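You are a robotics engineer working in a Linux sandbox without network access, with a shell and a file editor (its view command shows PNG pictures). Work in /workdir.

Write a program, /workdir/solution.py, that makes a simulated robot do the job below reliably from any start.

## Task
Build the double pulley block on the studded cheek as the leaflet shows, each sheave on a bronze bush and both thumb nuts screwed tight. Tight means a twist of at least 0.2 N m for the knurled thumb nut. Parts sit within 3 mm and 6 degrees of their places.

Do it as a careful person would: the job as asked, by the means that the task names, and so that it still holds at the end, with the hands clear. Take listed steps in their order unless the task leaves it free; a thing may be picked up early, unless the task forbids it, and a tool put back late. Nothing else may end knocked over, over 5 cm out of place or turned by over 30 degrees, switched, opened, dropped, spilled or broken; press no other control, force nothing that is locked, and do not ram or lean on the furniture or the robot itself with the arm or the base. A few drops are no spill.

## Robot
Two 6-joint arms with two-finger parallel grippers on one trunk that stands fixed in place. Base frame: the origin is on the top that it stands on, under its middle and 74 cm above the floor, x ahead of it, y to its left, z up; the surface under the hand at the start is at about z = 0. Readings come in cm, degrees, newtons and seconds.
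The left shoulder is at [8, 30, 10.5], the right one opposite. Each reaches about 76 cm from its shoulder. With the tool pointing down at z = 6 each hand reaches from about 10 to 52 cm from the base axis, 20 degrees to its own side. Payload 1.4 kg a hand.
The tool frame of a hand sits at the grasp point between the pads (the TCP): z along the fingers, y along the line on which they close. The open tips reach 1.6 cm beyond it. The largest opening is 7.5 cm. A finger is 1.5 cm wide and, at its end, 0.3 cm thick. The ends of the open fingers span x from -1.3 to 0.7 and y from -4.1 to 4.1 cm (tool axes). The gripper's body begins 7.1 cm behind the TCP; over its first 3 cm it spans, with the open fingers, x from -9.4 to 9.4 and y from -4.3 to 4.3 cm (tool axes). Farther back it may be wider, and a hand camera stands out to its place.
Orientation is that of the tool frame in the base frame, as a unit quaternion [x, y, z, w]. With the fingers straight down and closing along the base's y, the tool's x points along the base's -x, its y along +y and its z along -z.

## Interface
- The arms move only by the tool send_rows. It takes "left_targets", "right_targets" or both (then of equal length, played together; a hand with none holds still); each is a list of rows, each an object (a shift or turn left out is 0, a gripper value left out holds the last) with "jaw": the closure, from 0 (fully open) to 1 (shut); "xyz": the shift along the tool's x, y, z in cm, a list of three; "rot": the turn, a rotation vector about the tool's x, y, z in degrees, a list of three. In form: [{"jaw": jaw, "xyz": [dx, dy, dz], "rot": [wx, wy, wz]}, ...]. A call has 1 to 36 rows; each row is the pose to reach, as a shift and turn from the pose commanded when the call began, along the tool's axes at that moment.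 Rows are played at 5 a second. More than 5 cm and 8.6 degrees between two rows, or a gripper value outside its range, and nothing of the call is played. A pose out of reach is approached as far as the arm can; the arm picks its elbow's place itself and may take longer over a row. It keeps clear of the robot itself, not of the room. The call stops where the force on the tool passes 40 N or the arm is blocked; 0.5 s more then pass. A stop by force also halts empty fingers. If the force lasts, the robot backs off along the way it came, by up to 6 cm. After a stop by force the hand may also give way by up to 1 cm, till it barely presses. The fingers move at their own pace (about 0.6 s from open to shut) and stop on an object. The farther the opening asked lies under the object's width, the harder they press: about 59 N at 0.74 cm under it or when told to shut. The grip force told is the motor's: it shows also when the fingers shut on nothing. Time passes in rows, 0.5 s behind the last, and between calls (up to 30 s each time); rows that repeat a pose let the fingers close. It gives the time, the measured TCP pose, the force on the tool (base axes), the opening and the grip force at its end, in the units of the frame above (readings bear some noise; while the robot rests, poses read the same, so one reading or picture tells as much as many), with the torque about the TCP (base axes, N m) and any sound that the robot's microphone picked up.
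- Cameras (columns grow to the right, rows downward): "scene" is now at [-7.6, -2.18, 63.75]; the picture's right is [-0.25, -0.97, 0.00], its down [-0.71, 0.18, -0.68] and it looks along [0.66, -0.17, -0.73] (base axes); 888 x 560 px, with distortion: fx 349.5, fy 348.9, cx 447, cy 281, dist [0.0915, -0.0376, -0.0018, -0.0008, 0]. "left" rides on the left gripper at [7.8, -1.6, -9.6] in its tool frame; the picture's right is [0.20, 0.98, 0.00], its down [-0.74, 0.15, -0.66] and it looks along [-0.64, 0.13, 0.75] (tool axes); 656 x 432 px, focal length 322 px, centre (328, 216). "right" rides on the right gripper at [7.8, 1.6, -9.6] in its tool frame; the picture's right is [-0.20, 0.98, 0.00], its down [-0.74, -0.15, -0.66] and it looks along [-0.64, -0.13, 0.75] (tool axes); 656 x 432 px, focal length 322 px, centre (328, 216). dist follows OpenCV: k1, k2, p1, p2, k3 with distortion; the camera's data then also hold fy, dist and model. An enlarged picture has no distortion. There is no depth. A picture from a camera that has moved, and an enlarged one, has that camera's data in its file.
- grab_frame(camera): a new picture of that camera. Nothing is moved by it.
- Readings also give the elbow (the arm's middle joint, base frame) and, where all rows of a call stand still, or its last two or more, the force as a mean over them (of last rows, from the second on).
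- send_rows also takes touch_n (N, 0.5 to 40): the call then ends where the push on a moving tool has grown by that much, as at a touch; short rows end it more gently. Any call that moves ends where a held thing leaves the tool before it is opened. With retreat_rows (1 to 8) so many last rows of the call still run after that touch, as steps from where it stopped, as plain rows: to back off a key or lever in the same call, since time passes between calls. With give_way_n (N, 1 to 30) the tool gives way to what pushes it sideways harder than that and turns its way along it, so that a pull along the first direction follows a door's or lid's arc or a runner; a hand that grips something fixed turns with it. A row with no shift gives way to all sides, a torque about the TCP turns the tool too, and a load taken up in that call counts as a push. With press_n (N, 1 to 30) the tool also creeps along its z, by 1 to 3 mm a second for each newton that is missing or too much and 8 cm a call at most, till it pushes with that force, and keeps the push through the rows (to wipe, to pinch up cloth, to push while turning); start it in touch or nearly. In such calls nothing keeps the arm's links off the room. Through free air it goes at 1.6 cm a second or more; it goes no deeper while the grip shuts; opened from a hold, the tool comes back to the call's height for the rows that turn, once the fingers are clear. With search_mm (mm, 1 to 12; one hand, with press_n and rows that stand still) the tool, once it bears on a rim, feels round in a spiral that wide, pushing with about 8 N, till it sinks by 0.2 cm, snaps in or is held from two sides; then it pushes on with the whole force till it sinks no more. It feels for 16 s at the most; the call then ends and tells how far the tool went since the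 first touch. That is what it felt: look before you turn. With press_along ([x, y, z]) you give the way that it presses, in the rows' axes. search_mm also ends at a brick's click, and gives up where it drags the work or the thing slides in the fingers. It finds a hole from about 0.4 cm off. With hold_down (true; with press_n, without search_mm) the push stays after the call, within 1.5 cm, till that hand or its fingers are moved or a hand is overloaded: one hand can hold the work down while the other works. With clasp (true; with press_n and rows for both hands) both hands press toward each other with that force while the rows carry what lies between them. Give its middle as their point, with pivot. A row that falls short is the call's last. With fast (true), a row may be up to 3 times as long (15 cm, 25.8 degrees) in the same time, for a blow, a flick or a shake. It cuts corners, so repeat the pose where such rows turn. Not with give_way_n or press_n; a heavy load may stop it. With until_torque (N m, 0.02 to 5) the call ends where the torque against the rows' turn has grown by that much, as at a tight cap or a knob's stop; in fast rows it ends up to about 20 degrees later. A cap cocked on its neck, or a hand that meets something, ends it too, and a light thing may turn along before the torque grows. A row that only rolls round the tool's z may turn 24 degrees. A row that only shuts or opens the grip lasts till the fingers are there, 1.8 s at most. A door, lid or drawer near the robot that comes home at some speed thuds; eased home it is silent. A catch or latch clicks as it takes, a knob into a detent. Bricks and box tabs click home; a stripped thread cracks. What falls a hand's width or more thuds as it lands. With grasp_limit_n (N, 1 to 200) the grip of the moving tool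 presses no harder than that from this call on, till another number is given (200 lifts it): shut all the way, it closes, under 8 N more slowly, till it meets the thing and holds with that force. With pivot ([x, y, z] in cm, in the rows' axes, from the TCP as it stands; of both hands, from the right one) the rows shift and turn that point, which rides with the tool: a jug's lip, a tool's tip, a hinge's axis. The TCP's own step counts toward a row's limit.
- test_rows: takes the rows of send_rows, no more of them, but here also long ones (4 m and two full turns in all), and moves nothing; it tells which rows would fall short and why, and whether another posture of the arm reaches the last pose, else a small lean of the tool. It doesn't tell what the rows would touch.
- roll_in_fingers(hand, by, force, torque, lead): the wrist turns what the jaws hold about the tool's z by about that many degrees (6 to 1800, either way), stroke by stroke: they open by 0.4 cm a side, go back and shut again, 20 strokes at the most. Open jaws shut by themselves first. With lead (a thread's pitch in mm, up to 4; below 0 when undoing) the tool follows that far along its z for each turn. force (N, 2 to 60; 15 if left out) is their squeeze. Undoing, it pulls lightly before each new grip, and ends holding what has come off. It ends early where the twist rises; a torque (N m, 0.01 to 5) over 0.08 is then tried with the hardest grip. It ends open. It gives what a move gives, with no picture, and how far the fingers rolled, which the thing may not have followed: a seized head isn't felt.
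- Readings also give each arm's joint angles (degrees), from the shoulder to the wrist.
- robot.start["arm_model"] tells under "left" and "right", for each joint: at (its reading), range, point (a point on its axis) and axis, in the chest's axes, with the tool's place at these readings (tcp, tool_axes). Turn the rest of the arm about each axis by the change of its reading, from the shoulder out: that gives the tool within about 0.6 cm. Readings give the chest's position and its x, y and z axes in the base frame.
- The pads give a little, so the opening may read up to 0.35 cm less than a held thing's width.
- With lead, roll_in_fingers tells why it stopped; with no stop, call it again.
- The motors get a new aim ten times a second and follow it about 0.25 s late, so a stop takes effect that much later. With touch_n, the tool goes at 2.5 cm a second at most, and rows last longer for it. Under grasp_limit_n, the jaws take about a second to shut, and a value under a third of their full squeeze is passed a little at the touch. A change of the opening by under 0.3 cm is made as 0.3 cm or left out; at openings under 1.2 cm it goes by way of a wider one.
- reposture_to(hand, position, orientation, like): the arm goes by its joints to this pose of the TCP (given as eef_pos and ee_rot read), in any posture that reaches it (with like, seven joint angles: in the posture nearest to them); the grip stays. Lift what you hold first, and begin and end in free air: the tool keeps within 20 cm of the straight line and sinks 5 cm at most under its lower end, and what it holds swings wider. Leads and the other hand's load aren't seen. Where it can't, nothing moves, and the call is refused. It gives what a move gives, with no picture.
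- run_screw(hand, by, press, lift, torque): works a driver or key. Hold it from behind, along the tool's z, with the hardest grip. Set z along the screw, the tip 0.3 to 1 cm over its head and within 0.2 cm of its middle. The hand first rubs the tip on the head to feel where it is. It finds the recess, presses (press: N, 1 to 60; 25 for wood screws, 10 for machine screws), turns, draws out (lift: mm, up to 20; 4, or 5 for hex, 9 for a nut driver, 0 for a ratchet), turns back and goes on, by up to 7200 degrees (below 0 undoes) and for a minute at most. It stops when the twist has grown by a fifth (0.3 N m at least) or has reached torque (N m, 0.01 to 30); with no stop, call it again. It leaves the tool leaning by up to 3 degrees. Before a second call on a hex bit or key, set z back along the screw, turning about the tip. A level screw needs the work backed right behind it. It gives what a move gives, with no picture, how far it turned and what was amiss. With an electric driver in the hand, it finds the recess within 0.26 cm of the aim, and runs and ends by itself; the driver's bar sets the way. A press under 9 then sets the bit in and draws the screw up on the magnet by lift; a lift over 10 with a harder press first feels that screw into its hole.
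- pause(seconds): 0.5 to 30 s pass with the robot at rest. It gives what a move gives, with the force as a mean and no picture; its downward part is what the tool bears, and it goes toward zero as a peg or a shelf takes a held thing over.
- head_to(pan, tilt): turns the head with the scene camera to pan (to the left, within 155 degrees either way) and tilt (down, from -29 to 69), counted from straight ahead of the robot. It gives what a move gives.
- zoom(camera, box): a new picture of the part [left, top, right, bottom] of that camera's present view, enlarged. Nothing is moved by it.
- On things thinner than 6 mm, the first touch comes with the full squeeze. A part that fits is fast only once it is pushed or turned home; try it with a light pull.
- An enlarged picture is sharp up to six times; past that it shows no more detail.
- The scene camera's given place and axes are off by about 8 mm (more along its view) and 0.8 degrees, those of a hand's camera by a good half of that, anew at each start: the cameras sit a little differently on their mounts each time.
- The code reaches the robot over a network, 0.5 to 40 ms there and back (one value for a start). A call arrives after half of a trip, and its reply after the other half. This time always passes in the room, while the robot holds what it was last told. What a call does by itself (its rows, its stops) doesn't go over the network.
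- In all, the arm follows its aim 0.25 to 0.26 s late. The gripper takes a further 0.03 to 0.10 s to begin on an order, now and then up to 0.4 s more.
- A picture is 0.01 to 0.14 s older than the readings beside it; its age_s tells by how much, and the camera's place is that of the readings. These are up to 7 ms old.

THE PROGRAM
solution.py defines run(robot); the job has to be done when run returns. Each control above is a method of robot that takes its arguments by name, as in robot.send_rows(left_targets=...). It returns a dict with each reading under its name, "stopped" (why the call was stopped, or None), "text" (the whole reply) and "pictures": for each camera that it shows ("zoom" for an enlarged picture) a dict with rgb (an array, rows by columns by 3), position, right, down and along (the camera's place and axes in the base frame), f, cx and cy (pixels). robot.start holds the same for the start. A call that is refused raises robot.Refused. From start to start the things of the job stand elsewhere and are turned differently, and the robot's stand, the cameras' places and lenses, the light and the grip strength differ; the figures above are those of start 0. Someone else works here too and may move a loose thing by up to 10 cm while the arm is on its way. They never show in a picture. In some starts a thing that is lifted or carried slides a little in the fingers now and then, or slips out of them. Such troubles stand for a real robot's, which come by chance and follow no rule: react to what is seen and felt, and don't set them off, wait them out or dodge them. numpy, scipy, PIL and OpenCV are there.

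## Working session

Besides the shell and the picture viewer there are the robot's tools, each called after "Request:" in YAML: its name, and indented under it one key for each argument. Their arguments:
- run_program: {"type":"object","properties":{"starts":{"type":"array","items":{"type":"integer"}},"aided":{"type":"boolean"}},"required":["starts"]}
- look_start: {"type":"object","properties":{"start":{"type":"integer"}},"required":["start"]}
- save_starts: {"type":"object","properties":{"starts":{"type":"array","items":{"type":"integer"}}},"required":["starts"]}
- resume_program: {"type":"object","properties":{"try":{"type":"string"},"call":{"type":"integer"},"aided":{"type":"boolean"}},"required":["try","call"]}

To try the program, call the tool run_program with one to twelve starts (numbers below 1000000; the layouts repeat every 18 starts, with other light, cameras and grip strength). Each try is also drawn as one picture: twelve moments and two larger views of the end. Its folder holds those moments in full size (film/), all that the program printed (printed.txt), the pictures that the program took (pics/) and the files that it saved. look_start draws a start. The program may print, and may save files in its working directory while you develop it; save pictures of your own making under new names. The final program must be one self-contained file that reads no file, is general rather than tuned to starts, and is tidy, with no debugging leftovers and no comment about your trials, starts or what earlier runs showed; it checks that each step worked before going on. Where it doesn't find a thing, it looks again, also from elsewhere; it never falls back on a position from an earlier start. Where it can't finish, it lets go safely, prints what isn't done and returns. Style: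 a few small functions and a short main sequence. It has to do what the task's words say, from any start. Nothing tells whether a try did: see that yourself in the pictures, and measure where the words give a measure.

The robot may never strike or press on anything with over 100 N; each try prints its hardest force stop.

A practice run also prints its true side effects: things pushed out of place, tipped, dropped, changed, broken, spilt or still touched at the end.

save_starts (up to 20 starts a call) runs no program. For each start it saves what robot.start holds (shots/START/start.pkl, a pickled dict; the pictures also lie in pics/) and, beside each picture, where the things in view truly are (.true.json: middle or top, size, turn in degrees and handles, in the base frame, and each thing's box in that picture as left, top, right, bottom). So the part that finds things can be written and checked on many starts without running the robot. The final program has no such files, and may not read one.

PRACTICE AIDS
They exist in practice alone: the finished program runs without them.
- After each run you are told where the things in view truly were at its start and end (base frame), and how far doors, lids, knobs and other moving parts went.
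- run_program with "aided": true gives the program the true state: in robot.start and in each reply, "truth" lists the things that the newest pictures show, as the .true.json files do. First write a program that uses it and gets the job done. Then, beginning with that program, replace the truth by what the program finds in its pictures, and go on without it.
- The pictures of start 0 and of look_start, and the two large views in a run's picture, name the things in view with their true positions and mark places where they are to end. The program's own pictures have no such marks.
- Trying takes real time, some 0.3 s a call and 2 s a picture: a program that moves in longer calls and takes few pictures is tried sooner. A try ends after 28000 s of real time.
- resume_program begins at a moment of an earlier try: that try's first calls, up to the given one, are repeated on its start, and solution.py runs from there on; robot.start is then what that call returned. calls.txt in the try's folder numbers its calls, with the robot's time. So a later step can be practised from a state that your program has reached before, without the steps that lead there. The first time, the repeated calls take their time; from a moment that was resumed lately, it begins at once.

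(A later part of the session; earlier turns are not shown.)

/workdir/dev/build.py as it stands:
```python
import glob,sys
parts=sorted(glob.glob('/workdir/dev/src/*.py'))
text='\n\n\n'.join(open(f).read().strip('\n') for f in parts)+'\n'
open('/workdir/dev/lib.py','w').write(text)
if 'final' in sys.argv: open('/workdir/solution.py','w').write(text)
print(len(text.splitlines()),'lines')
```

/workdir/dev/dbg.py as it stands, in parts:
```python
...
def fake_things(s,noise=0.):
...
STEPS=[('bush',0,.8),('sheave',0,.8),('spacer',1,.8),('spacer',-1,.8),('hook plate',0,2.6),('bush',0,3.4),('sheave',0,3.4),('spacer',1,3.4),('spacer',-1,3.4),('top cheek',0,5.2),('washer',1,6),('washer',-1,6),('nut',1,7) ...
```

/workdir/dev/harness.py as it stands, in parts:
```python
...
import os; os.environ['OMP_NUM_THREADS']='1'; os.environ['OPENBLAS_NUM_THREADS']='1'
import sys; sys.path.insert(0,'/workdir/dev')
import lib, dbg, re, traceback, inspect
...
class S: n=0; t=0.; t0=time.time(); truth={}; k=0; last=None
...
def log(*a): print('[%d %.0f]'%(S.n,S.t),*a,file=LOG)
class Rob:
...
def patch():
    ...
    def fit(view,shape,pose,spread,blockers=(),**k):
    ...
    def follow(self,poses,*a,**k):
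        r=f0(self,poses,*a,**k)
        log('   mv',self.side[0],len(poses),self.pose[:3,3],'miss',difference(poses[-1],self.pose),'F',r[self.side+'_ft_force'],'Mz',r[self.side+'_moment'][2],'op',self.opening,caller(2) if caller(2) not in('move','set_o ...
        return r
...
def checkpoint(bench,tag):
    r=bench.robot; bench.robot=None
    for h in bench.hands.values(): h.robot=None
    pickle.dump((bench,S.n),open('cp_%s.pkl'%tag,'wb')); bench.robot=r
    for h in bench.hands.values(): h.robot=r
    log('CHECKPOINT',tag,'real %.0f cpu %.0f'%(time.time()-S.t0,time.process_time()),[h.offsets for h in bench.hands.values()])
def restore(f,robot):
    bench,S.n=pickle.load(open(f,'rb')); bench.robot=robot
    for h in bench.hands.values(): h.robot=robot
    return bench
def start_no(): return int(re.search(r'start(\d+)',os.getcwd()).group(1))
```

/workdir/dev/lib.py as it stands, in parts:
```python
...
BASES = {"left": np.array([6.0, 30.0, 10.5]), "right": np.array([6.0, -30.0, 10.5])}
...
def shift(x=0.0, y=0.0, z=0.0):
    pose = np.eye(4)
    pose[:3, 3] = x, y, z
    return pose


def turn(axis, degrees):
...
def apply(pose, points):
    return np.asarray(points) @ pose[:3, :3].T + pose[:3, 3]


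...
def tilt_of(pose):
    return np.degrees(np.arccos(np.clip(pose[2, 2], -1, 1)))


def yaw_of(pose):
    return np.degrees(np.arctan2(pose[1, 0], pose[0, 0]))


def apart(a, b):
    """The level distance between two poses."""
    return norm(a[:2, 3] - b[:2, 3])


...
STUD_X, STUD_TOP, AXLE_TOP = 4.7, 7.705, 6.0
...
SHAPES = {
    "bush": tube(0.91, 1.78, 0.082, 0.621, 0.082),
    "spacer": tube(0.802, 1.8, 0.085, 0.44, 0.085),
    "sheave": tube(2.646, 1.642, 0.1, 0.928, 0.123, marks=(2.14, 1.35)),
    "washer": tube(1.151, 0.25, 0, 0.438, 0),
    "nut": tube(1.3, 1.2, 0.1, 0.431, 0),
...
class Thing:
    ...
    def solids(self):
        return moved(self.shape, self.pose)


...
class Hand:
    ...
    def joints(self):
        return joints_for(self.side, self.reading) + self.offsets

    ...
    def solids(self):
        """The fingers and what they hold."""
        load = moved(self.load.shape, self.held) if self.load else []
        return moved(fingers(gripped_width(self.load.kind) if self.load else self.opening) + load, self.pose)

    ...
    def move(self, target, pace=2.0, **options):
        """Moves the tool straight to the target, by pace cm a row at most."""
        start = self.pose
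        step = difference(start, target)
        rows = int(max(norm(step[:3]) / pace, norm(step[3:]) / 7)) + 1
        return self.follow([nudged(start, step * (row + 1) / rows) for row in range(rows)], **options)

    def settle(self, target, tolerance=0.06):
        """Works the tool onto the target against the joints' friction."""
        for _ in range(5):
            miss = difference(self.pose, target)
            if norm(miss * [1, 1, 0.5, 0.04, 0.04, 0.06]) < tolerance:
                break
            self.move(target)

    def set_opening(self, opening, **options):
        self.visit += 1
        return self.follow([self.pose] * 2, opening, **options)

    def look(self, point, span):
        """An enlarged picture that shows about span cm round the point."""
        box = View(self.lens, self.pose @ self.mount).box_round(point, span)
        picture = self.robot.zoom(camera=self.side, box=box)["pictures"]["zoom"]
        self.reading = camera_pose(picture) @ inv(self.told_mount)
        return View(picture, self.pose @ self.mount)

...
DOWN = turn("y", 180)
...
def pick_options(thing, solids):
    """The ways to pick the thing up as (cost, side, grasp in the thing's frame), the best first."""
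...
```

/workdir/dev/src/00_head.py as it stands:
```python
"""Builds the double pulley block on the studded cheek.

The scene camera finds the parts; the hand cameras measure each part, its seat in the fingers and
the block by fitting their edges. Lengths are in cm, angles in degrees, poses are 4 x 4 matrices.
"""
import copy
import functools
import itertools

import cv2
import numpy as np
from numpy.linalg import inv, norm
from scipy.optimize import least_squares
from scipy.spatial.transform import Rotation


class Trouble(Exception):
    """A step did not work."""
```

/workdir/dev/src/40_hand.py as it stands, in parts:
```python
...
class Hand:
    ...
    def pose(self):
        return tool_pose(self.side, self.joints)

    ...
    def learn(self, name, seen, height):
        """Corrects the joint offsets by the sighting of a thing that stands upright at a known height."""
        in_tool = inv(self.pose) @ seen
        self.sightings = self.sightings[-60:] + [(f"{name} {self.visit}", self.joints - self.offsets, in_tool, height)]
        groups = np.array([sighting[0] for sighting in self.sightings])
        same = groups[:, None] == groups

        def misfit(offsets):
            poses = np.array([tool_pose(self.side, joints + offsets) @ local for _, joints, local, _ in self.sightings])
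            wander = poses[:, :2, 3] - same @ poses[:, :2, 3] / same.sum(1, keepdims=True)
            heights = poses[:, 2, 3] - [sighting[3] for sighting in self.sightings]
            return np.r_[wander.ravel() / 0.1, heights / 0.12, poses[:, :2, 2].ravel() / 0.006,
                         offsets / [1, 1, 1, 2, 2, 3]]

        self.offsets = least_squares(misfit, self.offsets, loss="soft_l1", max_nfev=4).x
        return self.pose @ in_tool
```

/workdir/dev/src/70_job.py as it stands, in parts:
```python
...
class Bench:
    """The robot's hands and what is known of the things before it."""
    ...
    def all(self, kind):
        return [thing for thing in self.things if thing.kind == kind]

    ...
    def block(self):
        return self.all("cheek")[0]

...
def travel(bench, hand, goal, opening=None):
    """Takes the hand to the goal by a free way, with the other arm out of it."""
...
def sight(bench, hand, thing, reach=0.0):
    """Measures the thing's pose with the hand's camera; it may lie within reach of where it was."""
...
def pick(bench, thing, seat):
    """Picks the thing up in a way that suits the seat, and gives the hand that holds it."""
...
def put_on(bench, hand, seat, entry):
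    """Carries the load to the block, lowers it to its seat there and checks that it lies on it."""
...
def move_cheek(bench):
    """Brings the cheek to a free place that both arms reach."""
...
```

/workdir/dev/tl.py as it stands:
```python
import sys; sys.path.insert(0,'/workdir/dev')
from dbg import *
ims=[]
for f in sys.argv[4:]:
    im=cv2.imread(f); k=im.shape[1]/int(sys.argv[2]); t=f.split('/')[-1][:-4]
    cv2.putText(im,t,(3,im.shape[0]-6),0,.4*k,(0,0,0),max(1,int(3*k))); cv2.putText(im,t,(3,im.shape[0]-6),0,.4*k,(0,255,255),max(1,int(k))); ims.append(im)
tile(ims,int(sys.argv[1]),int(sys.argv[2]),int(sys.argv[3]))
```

```bash
cd /workdir; python3 - <<'E'
p='dev/src/40_hand.py'; s=open(p).read()
s=s.replace('''        self.sightings = self.sightings[-60:] + [(f"{name} {self.visit}", self.joints - self.offsets, in_tool, height)]
''','''        del self.sightings[16:-40]
        self.sightings.append((f"{name} {self.visit}", self.joints - self.offsets, in_tool, height))
''')
open(p,'w').write(s)
p='dev/src/70_job.py'; s=open(p).read()
s+='''

def calibrate(bench, hand):
    """Looks at the cheek from several postures, which shows the errors of the arm's joint readings."""
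    x, y, _ = bench.block.pose[:3, 3]
    swing = np.degrees(np.arctan2(*([x, y] - BASES[hand.side][:2])[::-1]))
    hand.visit += 1
    for roll, lean, ahead, aside in ((0, 0, 1, -5), (0, 0, 1, 5), (60, 0, 2, 0), (0, 20, 3, 0), (-60, 0, 2, 0)):
        with contextlib.suppress(Trouble):
            travel(bench, hand, shift(x, y, 11.5) @ turn("z", swing + roll) @ turn("y", -lean) @ DOWN @ shift(ahead, aside))
            sight(bench, hand, bench.block, 1.5)
'''
open(p,'w').write(s)
p='dev/src/00_head.py'; s=open(p).read()
s=s.replace('import copy','import contextlib\nimport copy')
open(p,'w').write(s)
E
python3 dev/build.py
cat > solution.py <<'E'
import sys; sys.path.insert(0,'/workdir/dev')
from harness import *
def run(robot):
    patch(); robot=Rob(robot); B=lib.Bench(robot); B.things=fake_things(start_no(),.6)
    try:
        lib.move_cheek(B)
        for h in B.hands.values(): lib.calibrate(B,h)
        checkpoint(B,'cheek')
        for i,(k,x,z) in enumerate(STEPS):
            t=min(B.all(k),key=lambda t:apart(t.pose,B.block.pose)); seat=shift(x*STUD_X,0,z)
            entry=AXLE_TOP-z if k=='bush' else 1.78 if k=='sheave' else STUD_TOP-z
            log('STEP',i,k)
            h=lib.pick(B,t,B.block.pose@seat); lib.put_on(B,h,seat,entry); checkpoint(B,str(i))
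    except Exception: log(traceback.format_exc()); print('failed',traceback.format_exc()[-200:])
E
```

```text
899 lines
```

Request:
run_program:
  starts: [0,7,12]
  aided: true

```text
start 0: the program ran to its end; ended at 245 s after 186 calls; force stops 0; side effects: none; picture: runs/014_start0/film.png
truly, at the start (base frame, cm): studded cheek middle [29.1, -0.1, 3.9], turned 178.0 degrees; hook plate middle [31.5, -37.9, 2.2], turned -90.0 degrees; top cheek middle [40.7, -35.3, 2.2], turned -90.0 degrees; bronze bush middle [19.9, -7.0, 0.9], turned 19.0 degrees; rope sheave middle [38.5, -13.8, 0.8], turned -9.0 degrees; steel spacer middle [51.5, -24.3, 0.9], turned -141.0 degrees; steel spacer middle [25.6, 9.7, 0.9], turned 48.0 degrees; bronze bush middle [51.7, 5.1, 0.9], turned 147.0 degrees; rope sheave middle [42.2, 29.6, 0.8], turned -131.0 degrees; steel spacer middle [42.1, 3.0, 0.9], turned -108.0 degrees; steel spacer middle [36.2, -7.0, 0.9], turned 90.0 degrees; thick washer middle [46.5, -7.0, 2.3], turned -90.0 degrees; thick washer middle [47.1, -10.9, 0.9], turned -89.0 degrees; knurled thumb nut middle [20.9, -14.1, 0.6], turned -69.0 degrees; knurled thumb nut middle [42.5, -23.1, 0.6], turned 21.0 degrees; pulley leaflet middle [65.8, -8.9, 13.3], turned -90.0 degrees
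truly, at the end (base frame, cm): studded cheek middle [29.1, -0.1, 3.9], turned 178.0 degrees; hook plate middle [32.5, -0.3, 3.0], turned -2.0 degrees; top cheek middle [40.7, -35.3, 2.2], turned -90.0 degrees; steel spacer middle [51.5, -24.3, 0.9], turned -141.0 degrees; bronze bush middle [51.7, 5.1, 0.9], turned 147.0 degrees; rope sheave middle [42.2, 29.6, 0.8], turned -131.0 degrees; steel spacer middle [42.1, 3.0, 0.9], turned -108.0 degrees; thick washer middle [46.5, -7.0, 2.3], turned -90.0 degrees; thick washer middle [47.1, -10.9, 0.9], turned -89.0 degrees; knurled thumb nut middle [20.9, -14.1, 0.6], turned -69.0 degrees; knurled thumb nut middle [42.5, -23.1, 0.6], turned 21.0 degrees; pulley leaflet middle [65.8, -8.9, 13.3], turned -90.0 degrees
failed   ~~~~~~~~~~~~^^^^^^^^^^^^^^^^^^^^
  File "/workdir/dev/lib.py", line 796, in choose_grasp
    raise Trouble(f"there is no way to grip the {thing.kind}")
lib.Trouble: there is no way to grip the bush

start 7: the program ran to its end; ended at 93 s after 49 calls; force stops 0; side effects: none; picture: runs/014_start7/film.png
truly, at the start (base frame, cm): studded cheek middle [44.6, -39.0, 3.9], turned -63.0 degrees; hook plate middle [56.2, -32.8, 2.2], turned -45.0 degrees; top cheek middle [60.8, -24.5, 2.2], turned -45.0 degrees; bronze bush middle [60.9, -15.3, 0.9], turned -79.0 degrees; rope sheave middle [37.1, -9.4, 0.8], turned -88.0 degrees; steel spacer middle [38.0, 9.0, 0.9], turned 34.0 degrees; steel spacer middle [27.3, -10.2, 0.9], turned 90.0 degrees; bronze bush middle [35.0, -16.3, 0.9], turned -28.0 degrees; rope sheave middle [26.1, -1.2, 0.8], turned -29.0 degrees; steel spacer middle [17.1, 15.0, 0.9], turned -155.0 degrees; steel spacer middle [21.7, 15.5, 0.9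], turned -42.0 degrees; thick washer middle [44.9, -0.4, 2.3], turned -45.0 degrees; thick washer middle [48.5, -3.3, 1.6], turned -39.0 degrees; knurled thumb nut middle [23.3, -21.3, 0.6], turned 93.0 degrees; knurled thumb nut middle [44.4, -14.3, 0.6], turned -137.0 degrees; pulley leaflet middle [56.7, 15.0, 13.3], turned -44.0 degrees
truly, at the end (base frame, cm): studded cheek middle [18.4, 2.9, 3.9], turned -92.0 degrees; hook plate middle [56.2, -32.8, 2.2], turned -45.0 degrees; top cheek middle [60.8, -24.5, 2.2], turned -45.0 degrees; bronze bush middle [60.9, -15.3, 0.9], turned -79.0 degrees; rope sheave middle [37.1, -9.4, 0.8], turned -88.0 degrees; steel spacer middle [38.0, 9.0, 0.9], turned 34.0 degrees; steel spacer middle [27.3, -10.2, 0.9], turned 90.0 degrees; bronze bush middle [39.7, -16.1, 0.9], turned -19.0 degrees; rope sheave middle [26.1, -1.2, 0.8], turned -29.0 degrees; steel spacer middle [17.1, 15.0, 0.9], turned -155.0 degrees; steel spacer middle [21.7, 15.5, 0.9], turned -42.0 degrees; thick washer middle [44.9, -0.4, 2.3], turned -45.0 degrees; thick washer middle [48.5, -3.3, 1.6], turned -39.0 degrees; knurled thumb nut middle [23.3, -21.3, 0.6], turned 93.0 degrees; knurled thumb nut middle [44.4, -14.3, 0.6], turned -137.0 degrees; pulley leaflet middle [56.7, 15.0, 13.3], turned -44.0 degrees
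failed )
                ~~~~~~^^^^^^^^^^^^^^^^^^^^^^^^^
  File "/workdir/dev/lib.py", line 769, in sight
    raise Trouble(f"the {thing.kind} is not where it was")
lib.Trouble: the bush is not where it was

start 12: the program ran to its end; ended at 595 s after 502 calls; force stops 0; side effects: tackle nut2 is still touched; picture: runs/014_start12/film.png
truly, at the start (base frame, cm): studded cheek middle [27.3, 5.2, 3.9], turned -105.0 degrees; hook plate middle [26.5, -32.9, 2.2], turned -90.0 degrees; top cheek middle [35.7, -30.3, 2.2], turned -90.0 degrees; bronze bush middle [15.4, 1.0, 0.9], turned 27.0 degrees; rope sheave middle [15.0, 23.5, 0.8], turned -111.0 degrees; steel spacer middle [28.9, -13.8, 0.9], turned -135.0 degrees; steel spacer middle [38.6, 10.5, 0.9], turned -12.0 degrees; bronze bush middle [45.1, 12.0, 0.9], turned 137.0 degrees; rope sheave middle [31.1, 31.8, 0.8], turned 172.0 degrees; steel spacer middle [26.1, -8.1, 0.9], turned 87.0 degrees; steel spacer middle [45.9, -12.8, 0.9], turned -34.0 degrees; thick washer middle [41.5, -2.0, 2.3], turned -90.0 degrees; thick washer middle [41.5, -8.0, 2.3], turned -90.0 degrees; knurled thumb nut middle [18.4, -12.5, 0.6], turned 111.0 degrees; knurled thumb nut middle [13.7, -11.2, 0.6], turned -177.0 degrees; pulley leaflet middle [60.2, -9.8, 13.3], turned -90.0 degrees
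truly, at the end (base frame, cm): studded cheek middle [27.2, 3.0, 3.9], turned -31.0 degrees; hook plate middle [30.2, 1.2, 3.0], turned -31.0 degrees; top cheek middle [27.2, 3.0, 5.6], turned -31.0 degrees; rope sheave middle [27.1, 2.9, 1.6], turned -142.0 degrees; steel spacer middle [23.2, 5.4, 1.7], turned -150.0 degrees; bronze bush middle [27.2, 3.0, 4.3], turned -172.0 degrees; rope sheave middle [27.2, 3.0, 4.2], turned 139.0 degrees; thick washer middle [31.1, 0.6, 6.1], turned -82.0 degrees; thick washer middle [23.1, 5.5, 6.1], turned -104.0 degrees; knurled thumb nut middle [31.2, 0.6, 7.6], turned 57.0 degrees; knurled thumb nut middle [22.9, 5.2, 9.0], turned -119.0 degrees; pulley leaflet middle [60.2, -9.8, 13.3], turned -90.0 degrees
failed put_on
    aim = thread_on(bench, hand, seat, entry)
  File "/workdir/dev/lib.py", line 851, in thread_on
    raise Trouble(f"the {hand.load.kind} does not go on")
lib.Trouble: the nut does not go on
```

```bash
cd /workdir; grep -v ' mv ' runs/014_start12/log.txt | cut -c1-150 | grep -v '^ ' | awk '/STEP 9/{p=1} p' | head -90; tail -32 runs/014_start12/log.txt | grep mv | cut -c1-170 | head -14
```

```text
[323 407] STEP 9 top cheek
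[326 417]  see r top cheek q0.88 [-0.08 -0.06 -0.05 -0.13 -0.47 -1.15] z1.75 tilt0.5 true[1.21 0.84]
[330 419]  see r top cheek q0.85 [-0.02  0.01  0.02 -0.    0.21  0.07] z1.77 tilt0.3 true[1.23 0.82]
[336 425]  hold q0.75 [ 0.25 -0.    0.08 -0.54 -0.16 -0.18] op 5.82
[338 430]  see r cheek q0.65 [ 0.33  0.23 -0.07  0.27  0.66 -0.09] z0.02 tilt0.3 true[0.62 0.19]
[340 432]  hold q0.72 [-0.01 -0.01  0.06  0.69 -0.38 -0.22] op 5.82
[341 432]  see r cheek q0.61 [ 0.06 -0.06  0.02  0.   -0.   -0.12] z0.04 tilt0.3 true[0.56 0.25]
[352 442]  see r cheek q0.61 [ 0.03  0.06 -0.05  0.62 -0.34 -0.22] z-0.01 tilt0.5 true[0.53 0.19]
[352 442] CHECKPOINT 9 real 428 cpu 65 [array([-0.1 ,  0.33,  0.55,  1.59, -0.19, -3.44]), array([ 0.1 ,  0.3 ,  0.1 ,  2.9 , -3.47, -5.38])]
[352 442] STEP 10 washer
[355 450]  see r washer q0.72 [ 0.51  0.41  0.   -0.1   0.26  0.  ] z2.20 tilt0.3 true[0.7  0.43]
[358 452]  see r washer q0.89 [ 0.05 -0.01 -0.06 -0.03  0.07 -0.01] z2.14 tilt0.4 true[0.65 0.45]
[366 458]  hold q0.78 [ 0.06 -0.01  0.02  1.08 -0.29  0.01] op 2.15
[368 462]  see r cheek q0.78 [-0.09  0.2   0.02  0.54 -0.05  0.13] z0.01 tilt1.0 true[ 0.62 -0.01]
[370 465]  hold q0.73 [-0.01 -0.    0.01 -0.12 -0.21 -0.01] op 2.15
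[371 465]  see r cheek q0.74 [-0.03  0.08 -0.07  0.18 -0.33 -0.01] z-0.06 tilt1.3 true[ 0.65 -0.09]
[380 473]  see r cheek q0.76 [-0.11 -0.15  0.05 -0.71  0.89  0.04] z-0.01 tilt0.6 true[0.76 0.07]
[380 473] CHECKPOINT 10 real 459 cpu 71 [array([-0.1 ,  0.33,  0.55,  1.59, -0.19, -3.44]), array([ 0.13,  0.27,  0.13,  2.92, -3.5 , -5.41])]
[380 473] STEP 11 washer
[382 480]  see r washer q0.81 [-0.15 -0.04  0.01 -0.14  0.35  0.01] z2.21 tilt0.4 true[0.85 0.48]
[385 481]  see r washer q0.83 [-0.01 -0.07 -0.09 -0.21 -0.14  0.01] z2.12 tilt0.4 true[0.85 0.55]
[391 486]  hold q0.74 [-0.22 -0.   -0.17  1.97  0.44  0.01] op 2.04
[393 490]  see r cheek q0.68 [-0.    0.08  0.01 -0.37  0.1   0.01] z-0.00 tilt0.5 true[ 0.76 -0.01]
[395 493]  hold q0.66 [-0.07 -0.01  0.09 -0.12 -0.78 -0.03] op 2.04
[396 493]  see r cheek q0.63 [-0.02 -0.02 -0.01 -0.13 -0.04  0.02] z-0.02 tilt0.5 true[0.78 0.  ]
[407 502]  see r cheek q0.63 [-0.04 -0.   -0.02  0.2   0.05  0.23] z-0.03 tilt0.5 true[0.82 0.01]
[407 502] CHECKPOINT 11 real 489 cpu 78 [array([-0.1 ,  0.33,  0.55,  1.59, -0.19, -3.44]), array([ 0.14,  0.25,  0.15,  2.88, -3.54, -5.31])]
[407 502] STEP 12 nut
[409 510]  see r nut q0.73 [ 0.06  0.5  -0.17  0.03 -0.55 -0.  ] z-0.17 tilt0.6 true[ 0.78 -0.02]
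[413 512]  see r nut q0.67 [-0.1   0.03  0.1  -0.15 -0.03  0.04] z-0.08 tilt0.6 true[ 0.88 -0.05]
[419 518]  hold q0.62 [-0.19 -0.04  0.09  0.31 -0.08 -0.  ] op 2.43
[421 522]  see r cheek q0.74 [ 0.32  0.01  0.03  2.28 -1.23 -0.59] z-0.01 tilt2.5 true[0.5 0. ]
[423 526]  hold q0.58 [ 0.01  0.   -0.01 -0.06 -0.13 -0.  ] op 2.43
[424 526]  see r cheek q0.70 [-0.07  0.11  0.05  0.33  0.58  0.24] z0.05 tilt2.8 true[ 0.57 -0.11]
[435 534]  see r cheek q0.74 [-0.1  -0.14 -0.03 -1.15  0.7   0.33] z0.01 tilt1.7 true[0.67 0.02]
[435 534] CHECKPOINT 12 real 521 cpu 86 [array([-0.1 ,  0.33,  0.55,  1.59, -0.19, -3.44]), array([ 0.22,  0.32,  0.04,  2.97, -3.54, -5.2 ])]
[435 534] STEP 13 nut
[437 542]  see r nut q0.75 [-0.24  0.31 -0.05  0.48 -0.16 -0.01] z-0.05 tilt0.5 true[ 1.02 -0.33]
[440 544]  see r nut q0.66 [-0.08 -0.09  0.03 -0.04  0.04  0.01] z-0.01 tilt0.5 true[ 1.1  -0.24]
[447 551]  hold q0.52 [-0.18 -0.03  0.09  0.1  -0.52  0.  ] op 2.31
[449 555]  see r cheek q0.70 [-0.13 -0.11  0.03 -0.3  -1.43 -0.49] z0.04 tilt1.6 true[0.8  0.13]
[453 559]  hold q0.55 [-0.02 -0.    0.02  0.1  -0.36  0.01] op 2.31
[454 559]  see r cheek q0.71 [-0.23  0.01  0.06 -1.08  1.34  0.61] z0.10 tilt0.5 true[1.03 0.12]
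[465 568]  hold q0.58 [ 0.06  0.02 -0.06 -0.65  0.53 -0.  ] op 2.31
[466 568]  see r cheek q0.69 [-0.03 -0.13 -0.04 -0.55  0.03  0.02] z0.07 tilt0.6 true[1.07 0.24]
[476 576]  hold q0.58 [-0.03 -0.02  0.03  0.49 -0.33  0.  ] op 2.31
[477 576]  see r cheek q0.71 [ 0.    0.09  0.01  0.16 -0.08 -0.07] z0.08 tilt0.5 true[1.07 0.16]
[490 586]  hold q0.57 [ 0.07  0.03 -0.08 -0.66  0.74  0.  ] op 2.31
[491 586]  see r cheek q0.72 [ 0.08 -0.08  0.01  0.09  0.18 -0.11] z0.09 tilt0.6 true[0.99 0.24]
[502 595] Traceback (most recent call last):
lib.Trouble: the nut does not go on

[481 579]    mv r 1 [22.36  5.13  9.75] miss [ 0.01 -0.01 -0.2  -0.3   0.21 -0.13] F [1.0, 1.0, -1.2] Mz -0.01 op 2.31 settle
[482 580]    mv r 1 [22.4   5.08  9.96] miss [ 0.05 -0.06  0.02  0.    0.09  0.22] F [-0.5, -2.6, -1.5] Mz -0.04 op 2.31 settle
[483 581]    mv r 1 [22.42  5.11 10.  ] miss [ 0.07 -0.03  0.06  0.03 -0.18 -0.03] F [2.1, 8.7, 2.0] Mz -0.03 op 2.31 settle
[484 582]    mv r 3 [22.31  5.14  9.48] miss [-0.04  0.    0.54  0.13 -0.23  0.23] F [2.8, 6.0, 4.9] Mz 0.02 op 2.31 thread_on
[485 583]    mv r 2 [22.38  5.1   9.44] miss [ 0.04 -0.04  0.5   0.14 -0.23 -0.03] F [1.6, 4.9, 5.8] Mz -0.01 op 2.31 thread_on
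[486 584]    mv r 1 [22.37  5.05  9.54] miss [ 0.02 -0.09 -0.8  -0.18 -0.1  -0.13] F [-4.1, -8.9, -4.5] Mz -0.01 op 2.31 settle
[487 584]    mv r 1 [22.4   5.36 10.45] miss [ 0.04  0.22  0.11  0.29 -0.17  0.07] F [1.4, 2.6, 0.2] Mz 0.07 op 2.31 settle
[488 585]    mv r 1 [22.26  5.22 10.19] miss [-0.1   0.08 -0.15 -0.11  0.37 -0.04] F [0.6, 2.0, 0.3] Mz -0.03 op 2.31 settle
[489 586]    mv r 1 [22.3   5.1  10.25] miss [-0.05 -0.04 -0.19 -0.11  0.38 -0.04] F [2.5, 7.7, 2.7] Mz 0.02 op 2.31 settle
[492 587]    mv r 1 [22.69  5.3  10.11] miss [ 0.25  0.21  0.02 -0.1  -0.07 -0.12] F [1.7, 5.2, 1.4] Mz -0.08 op 2.31 thread_on
[493 588]    mv r 1 [22.49  5.06  9.87] miss [ 0.05 -0.03 -0.02 -0.3   0.01 -0.11] F [2.8, 6.4, 1.4] Mz -0.02 op 2.31 settle
[494 589]    mv r 1 [22.46  5.01  9.87] miss [ 0.02 -0.09 -0.02  0.01 -0.12  0.24] F [-1.2, -1.6, -2.7] Mz -0.05 op 2.31 settle
[495 589]    mv r 1 [22.36  5.12 10.02] miss [-0.08  0.02  0.13  0.36  0.1   0.22] F [2.4, 6.7, 1.8] Mz 0.07 op 2.31 settle
[496 590]    mv r 1 [22.48  5.11 10.07] miss [ 0.04  0.01  0.18  0.46  0.05 -0.3 ] F [-1.9, -1.5, 0.7] Mz 0.0 op 2.31 settle
```

View /workdir/runs/014_start12/film.png

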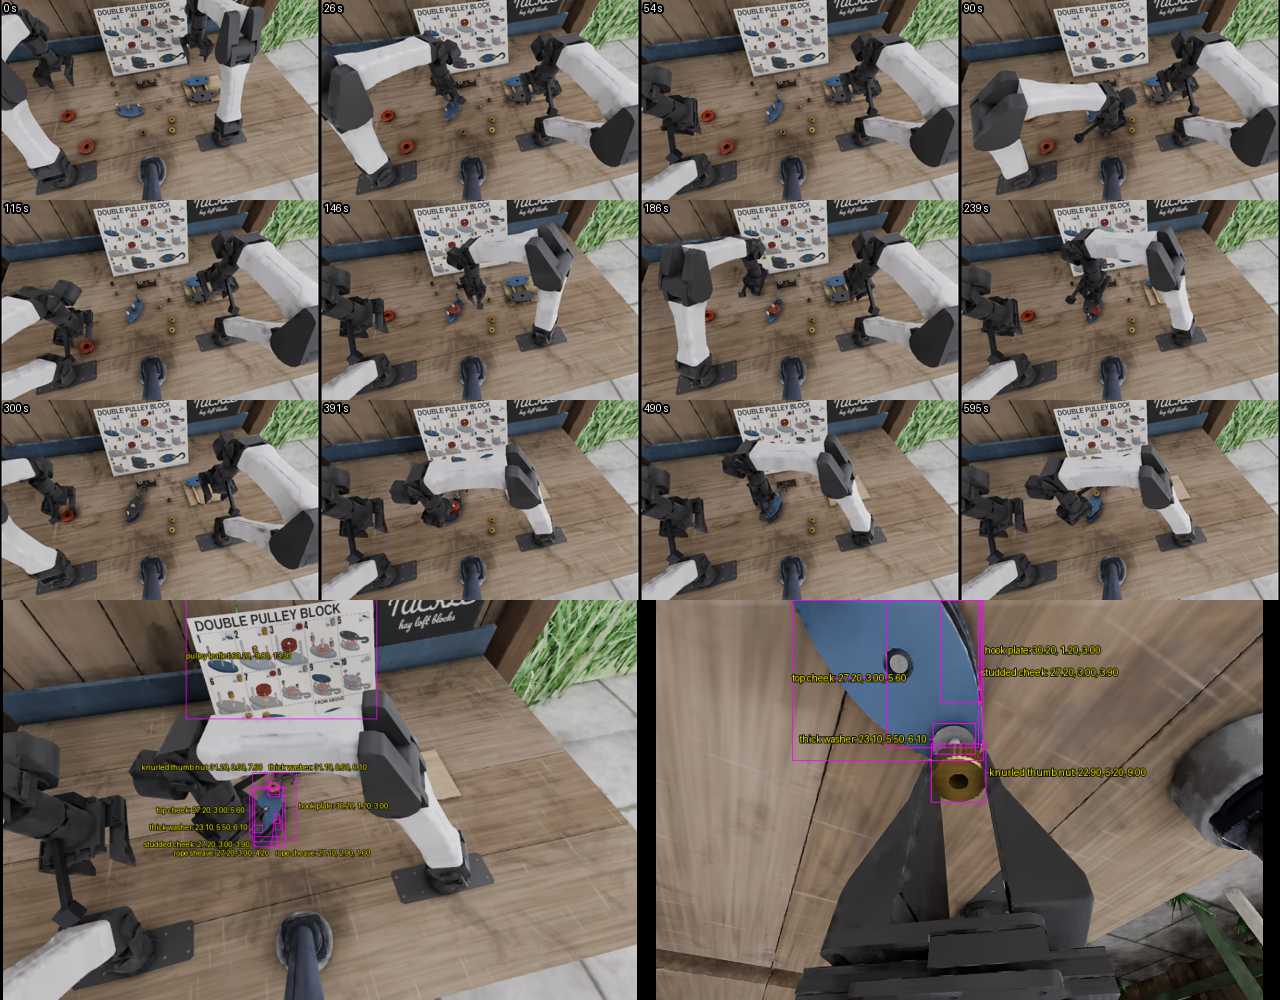

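```bash
cd /workdir/runs/014_start12; python3 ../../dev/tl.py 3 520 342 d0421.jpg d0423.jpg d0424.jpg d0435.jpg d0447.jpg d0453.jpg d0454.jpg d0490.jpg d0491.jpg
```

```text
(no output)
```

View /tmp/m.png

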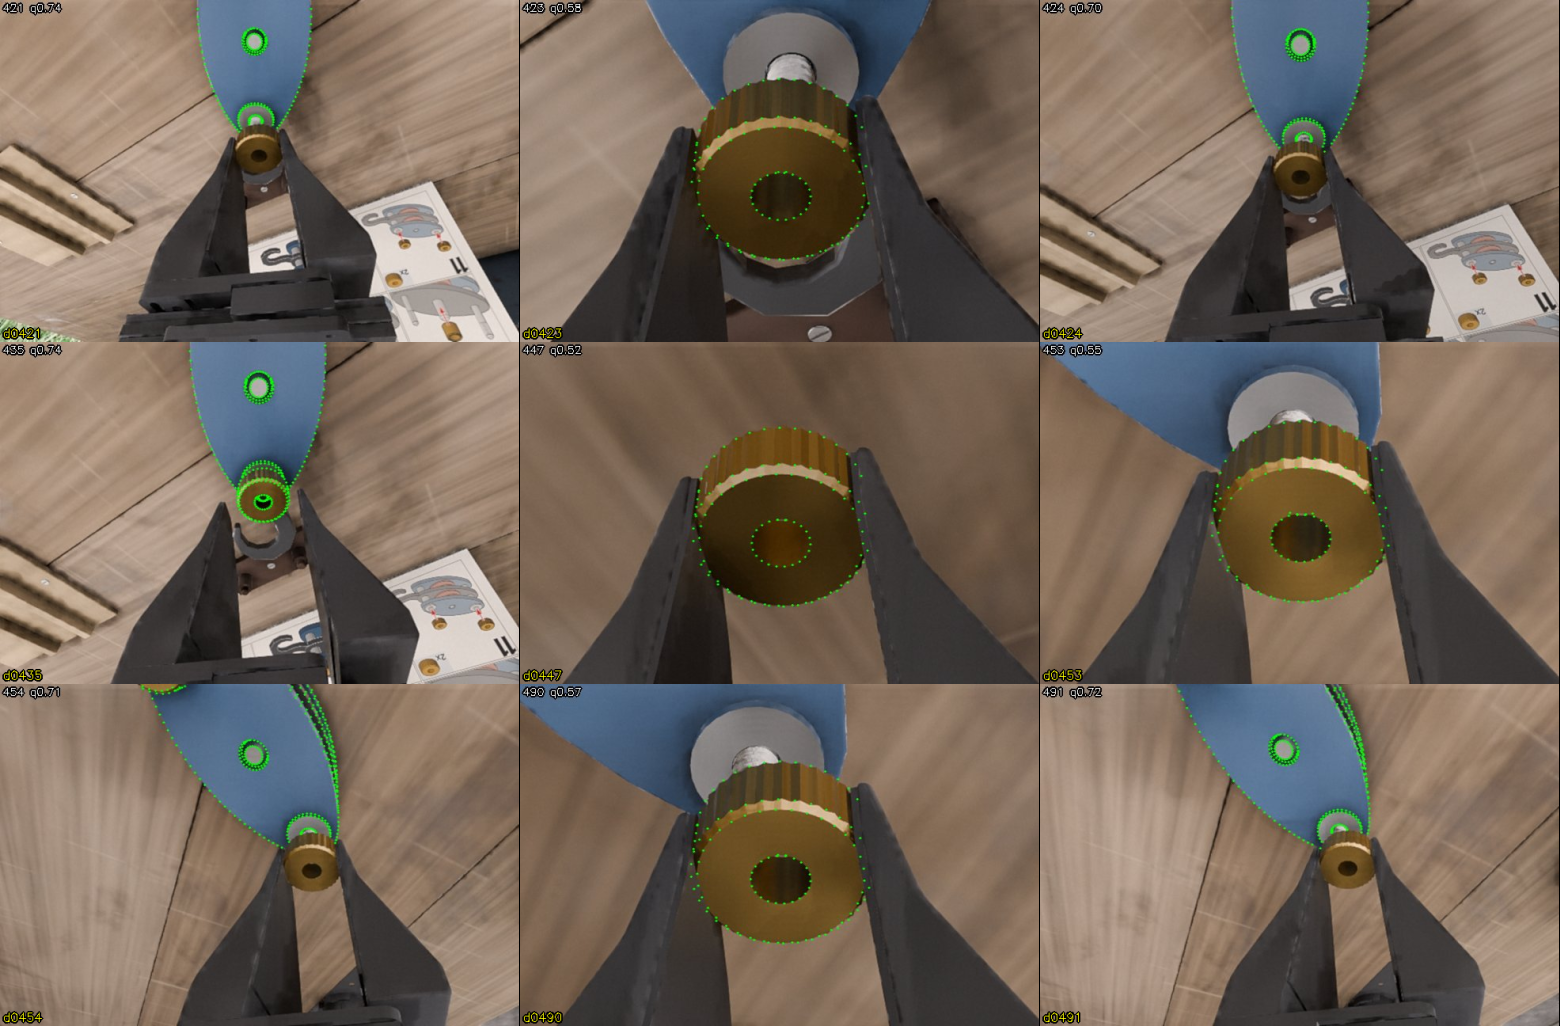

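```bash
cd /workdir; cat > dev/t8.py <<'E'
from harness import *
B=restore('/workdir/runs/014_start0/cp_4.pkl',None)
t=B.all('bush')[0]; print(t.pose[:3,3], B.all('leaflet')[0].pose[:3,3])
o=pick_options(t,B.solids(t)); print(len(o),[(round(c,1),s) for c,s,_ in o[:10]])
for x in B.things: print(x.kind,x.pose[:3,3],yaw_of(x.pose),tilt_of(x.pose))
E
python3 dev/t8.py; grep ' see ' runs/014_start0/log.txt | cut -c1-130 | tail -32
```

```text
[51.86  4.66  0.  ] [56.31 -9.34  0.  ]
133 [(np.float64(3.1), 'left'), (np.float64(3.4), 'left'), (np.float64(3.4), 'left'), (np.float64(3.5), 'left'), (np.float64(3.5), 'left'), (np.float64(3.7), 'left'), (np.float64(3.9), 'left'), (np.float64(4.0), 'left'), (np.float64(4.0), 'left'), (np.float64(4.0), 'left')]
bush [51.86  4.66  0.  ] 147.0 0.0
rack [ 31.66 -34.97   0.  ] -90.0 0.0
nut [ 21.06 -14.54   0.  ] -69.0 0.0
nut [ 42.66 -23.54   0.  ] 21.0 0.0
leaflet [56.31 -9.34  0.  ] -90.0 0.0
sheave [42.36 29.16  0.  ] -131.0 0.0
spacer [42.26  2.56  0.  ] -108.0 0.0
spacer [ 51.66 -24.74   0.  ] -141.0 0.0
cheek [29.29 -0.2   0.11] 177.88654667837167 0.8825111623940487
washer [46.66 -7.44  2.2 ] -90.0 0.0
washer [ 47.26 -11.34   0.8 ] -89.0 0.0
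top cheek [ 40.86 -35.74   1.8 ] -90.0 0.0
stand [ 46.66 -10.44   0.  ] -90.0 0.0
pole [0. 0. 0.] 0.0 0.0
[18 39]  see r cheek q0.78 [ 0.14 -0.16 -0.08 -0.23 -0.07  0.41] z-0.00 tilt0.1 true[-0.23  0.15]
[20 43]  see r cheek q0.76 [ 0.1   0.14 -0.01  0.24 -0.08 -0.53] z-0.01 tilt0.2 true[-0.32  0.01]
[22 47]  see r cheek q0.80 [ 0.04 -0.12  0.02  0.03  0.07  0.42] z0.00 tilt0.2 true[-0.36  0.14]
[24 54]  see r bush q0.74 [-0.03  0.01 -0.12  0.16  0.08 -0.09] z-0.12 tilt0.2 true[-0.04  0.06]
[28 57]  see r bush q0.79 [-0.03 -0.05  0.09 -0.07  0.03 -0.05] z-0.03 tilt0.1 true[-0.02  0.12]
[41 72]  see r cheek q0.80 [ 0.01 -0.04  0.01 -0.21 -0.02 -0.1 ] z0.01 tilt0.0 true[-0.37  0.18]
[45 74]  see r cheek q0.79 [-0.18  0.15 -0.01  0.02  0.02  0.15] z-0.01 tilt0.0 true[-0.19  0.03]
[57 86]  see r cheek q0.75 [ 0.04 -0.08 -0.01  0.02  0.05 -0.01] z-0.02 tilt0.0 true[-0.22  0.11]
[60 92]  see r sheave q0.78 [ 0.17 -0.2  -0.12 -0.37 -0.07  0.04] z-0.12 tilt0.4 true[-0.21  0.26]
[64 95]  see r sheave q0.83 [-0.11  0.16  0.01  0.06  0.07  0.04] z-0.11 tilt0.3 true[-0.1  0.1]
[72 105]  see r cheek q0.72 [-0.04  0.11  0.11 -0.01 -0.1   0.3 ] z0.09 tilt0.1 true[-0.18 -0.  ]
[76 107]  see r cheek q0.74 [-0.02 -0.04 -0.09  0.06  0.17 -0.28] z0.00 tilt0.1 true[-0.16  0.04]
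[83 114]  see r cheek q0.67 [ 0.05 -0.07  0.08  0.19  0.24 -0.26] z0.09 tilt0.4 true[-0.22  0.11]
[86 120]  see r spacer q0.70 [-0.07  0.11 -0.06 -0.38  0.06  0.03] z-0.06 tilt0.4 true[-0.14  0.16]
[90 123]  see r spacer q0.81 [-0.08  0.11  0.03  0.13 -0.09  0.04] z-0.03 tilt0.3 true[-0.07  0.05]
[98 134]  see r cheek q0.71 [-0.15 -0.01 -0.06 -0.2  -0.32  1.02] z0.03 tilt0.1 true[-0.06  0.13]
[102 136]  see r cheek q0.70 [ 0.11 -0.11 -0.01  0.08  0.31 -0.26] z0.02 tilt0.4 true[-0.17  0.23]
[115 145]  see r cheek q0.73 [-0.15  0.07  0.02 -0.08 -0.2   0.2 ] z0.04 tilt0.1 true[-0.02  0.16]
[124 155]  see r cheek q0.66 [ 0.1  -0.13 -0.03 -0.18  0.1   0.08] z0.02 tilt0.3 true[-0.12  0.29]
[127 168]  see l spacer q0.74 [-0.72  0.46 -0.13  0.15  0.36  0.02] z-0.13 tilt0.4 true[ 0.57 -0.3 ]
[129 171]  see l spacer q0.73 [-0.04 -0.05  0.04 -0.07 -0.07  0.07] z-0.08 tilt0.3 true[ 0.62 -0.25]
[131 172]  see l spacer q0.84 [ 0.04 -0.    0.03  0.12 -0.19 -0.01] z-0.05 tilt0.2 true[ 0.57 -0.24]
[139 181]  see l cheek q0.70 [-0.36  0.65 -0.01  0.25  0.05 -1.02] z0.00 tilt0.3 true[ 0.24 -0.36]
[143 183]  see l cheek q0.67 [-0.07 -0.   -0.02 -0.02 -0.11 -0.58] z-0.01 tilt0.2 true[ 0.31 -0.36]
[152 193]  see l cheek q0.62 [-0.04  0.    0.02 -0.27  0.05  0.  ] z0.00 tilt0.3 true[ 0.35 -0.36]
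[155 203]  see r hook plate q0.82 [ 0.7  -0.64 -0.19 -0.2  -0.79  0.13] z1.61 tilt0.8 true[-0.09  0.39]
[158 206]  see r hook plate q0.80 [ 0.07 -0.05  0.04 -0.21  0.07  0.14] z1.65 tilt0.8 true[-0.16  0.44]
[160 207]  see r hook plate q0.80 [ 0.05  0.09  0.03 -0.    0.21  0.22] z1.68 tilt0.7 true[-0.21  0.34]
[168 217]  see r cheek q0.69 [ 0.46 -0.41  0.1   0.22  0.44  1.37] z0.10 tilt0.7 true[-0.11  0.05]
[171 219]  see r cheek q0.64 [ 0.08 -0.1   0.02 -0.12 -0.01 -0.28] z0.13 tilt0.7 true[-0.19  0.14]
[183 231]  see r cheek q0.66 [-0.    0.04 -0.02 -0.28  0.15 -0.34] z0.11 tilt0.9 true[-0.19  0.1 ]
[186 245]  see l bush q0.74 [-0.62  0.81 -0.26  0.48  0.07 -0.08] z-0.26 tilt0.5 true[ 0.46 -0.37]
```

```bash
cd /workdir; cat > solution.py <<'E'
import sys; sys.path.insert(0,'/workdir/dev')
from harness import *
def run(robot):
    patch(); robot=Rob(robot); B=restore('/workdir/runs/014_start12/cp_12.pkl',robot); h=B.hands['right']
    try:
        blk=B.block; nut=blk.shape[-1]; log('nut at',nut.pose[:3,3]); x=nut.pose[0,3]; z=7.0
        def aim(z,roll):
            c=apply(blk.pose,[x,0,z+.3+1.6]); d=c-BASES['right']
            return shift(*c)@turn('z',np.degrees(np.arctan2(d[1],d[0]))+roll)@DOWN
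        lib.travel(B,h,shift(z=2)@aim(z,100),4.4); lib.sight(B,h,blk,1); h.move(aim(z,100),1)
        for i in range(15):
            h.settle(aim(z,100),.15)
            lib.sight(B,h,blk)
            v=h.look(apply(blk.pose,[x,0,z+.6]),5)
            F,q=lib.fit(v,SHAPES['nut'],blk.pose@shift(x,0,z),[.2,.2,.2,2,2,0],h.solids)
            rel=inv(blk.pose)@F; tr=[t for t in S.last['truth'] if 'nut' in t['name'] and t['centre'][2]>5]
            log('STROKE',i,'nut',rel[:3,3],'q%.2f'%q,'z',z,[(t['centre'],t['yaw']) for t in tr],[(t['centre'],t['yaw']) for t in S.last['truth'] if 'top' in t['name']])
            h.settle(aim(z,100),.1); r=h.set_opening(0)
            r=h.follow([aim(z-.125*k*8/360,100-8*k) for k in range(1,26)],until_torque=.3); z=max(z-.125*200/360,6.25)
            log('TURNED',r['text'][:300] if r['stopped'] else '',h.joints[5])
            if r['stopped']:
                checkpoint(B,'tight'); r=robot.pause(seconds=1); log(r['right_moment'],r['right_ft_force'])
                h.look(apply(blk.pose,[x,0,z+.6]),15); log([(t['name'],t['centre'],t['yaw']) for t in S.last['truth']])
                h.set_opening(4.4); r=robot.pause(seconds=1); log(r['right_moment'],r['right_ft_force']); break
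            h.set_opening(4.4)
            h.follow([aim(z,-100+20*k) for k in range(1,11)],fast=True)
        h.move(shift(z=4)@h.pose); checkpoint(B,'nut1')
    except Exception: log(traceback.format_exc()); print('failed',traceback.format_exc()[-200:])
E
tail -3 runs/014_start12/calls.txt; sed -n 435,437p runs/014_start12/calls.txt
```

```text
500 593.6 s send_rows
501 594.4 s send_rows
502 595.1 s send_rows
435 534.2 s zoom
436 542.3 s send_rows
437 542.3 s zoom
```

Request:
resume_program:
  try: "014_start12"
  call: 435
  aided: true

```text
start 12: the program ran to its end; ended at 612 s after 53 calls; force stops 0; side effects: none; picture: runs/015_start12/film.png
truly, at the start (base frame, cm): studded cheek middle [27.3, 5.2, 3.9], turned -105.0 degrees; hook plate middle [26.5, -32.9, 2.2], turned -90.0 degrees; top cheek middle [35.7, -30.3, 2.2], turned -90.0 degrees; bronze bush middle [15.4, 1.0, 0.9], turned 27.0 degrees; rope sheave middle [15.0, 23.5, 0.8], turned -111.0 degrees; steel spacer middle [28.9, -13.8, 0.9], turned -135.0 degrees; steel spacer middle [38.6, 10.5, 0.9], turned -12.0 degrees; bronze bush middle [45.1, 12.0, 0.9], turned 137.0 degrees; rope sheave middle [31.1, 31.8, 0.8], turned 172.0 degrees; steel spacer middle [26.1, -8.1, 0.9], turned 87.0 degrees; steel spacer middle [45.9, -12.8, 0.9], turned -34.0 degrees; thick washer middle [41.5, -2.0, 2.3], turned -90.0 degrees; thick washer middle [41.5, -8.0, 2.3], turned -90.0 degrees; knurled thumb nut middle [18.4, -12.5, 0.6], turned 111.0 degrees; knurled thumb nut middle [13.7, -11.2, 0.6], turned -177.0 degrees; pulley leaflet middle [60.2, -9.8, 13.3], turned -90.0 degrees
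truly, at the end (base frame, cm): studded cheek middle [27.5, 2.3, 3.9], turned -46.0 degrees; hook plate middle [29.8, -0.2, 3.0], turned -46.0 degrees; top cheek middle [27.5, 2.3, 5.6], turned -46.0 degrees; rope sheave middle [27.4, 2.3, 1.6], turned -157.0 degrees; steel spacer middle [24.2, 5.7, 1.7], turned -165.0 degrees; bronze bush middle [27.5, 2.3, 4.3], turned 173.0 degrees; rope sheave middle [27.5, 2.3, 4.2], turned 123.0 degrees; thick washer middle [30.7, -1.1, 6.1], turned -97.0 degrees; thick washer middle [24.2, 5.7, 6.1], turned -119.0 degrees; knurled thumb nut middle [30.7, -1.1, 7.2], turned 134.0 degrees; knurled thumb nut middle [13.7, -11.2, 0.6], turned -177.0 degrees; pulley leaflet middle [60.2, -9.8, 13.3], turned -90.0 degrees
failed 
                ~~~~~~^^^^^^^^^^^^^^^^^^^^^^^^^
  File "/workdir/dev/lib.py", line 769, in sight
    raise Trouble(f"the {thing.kind} is not where it was")
lib.Trouble: the cheek is not where it was
```

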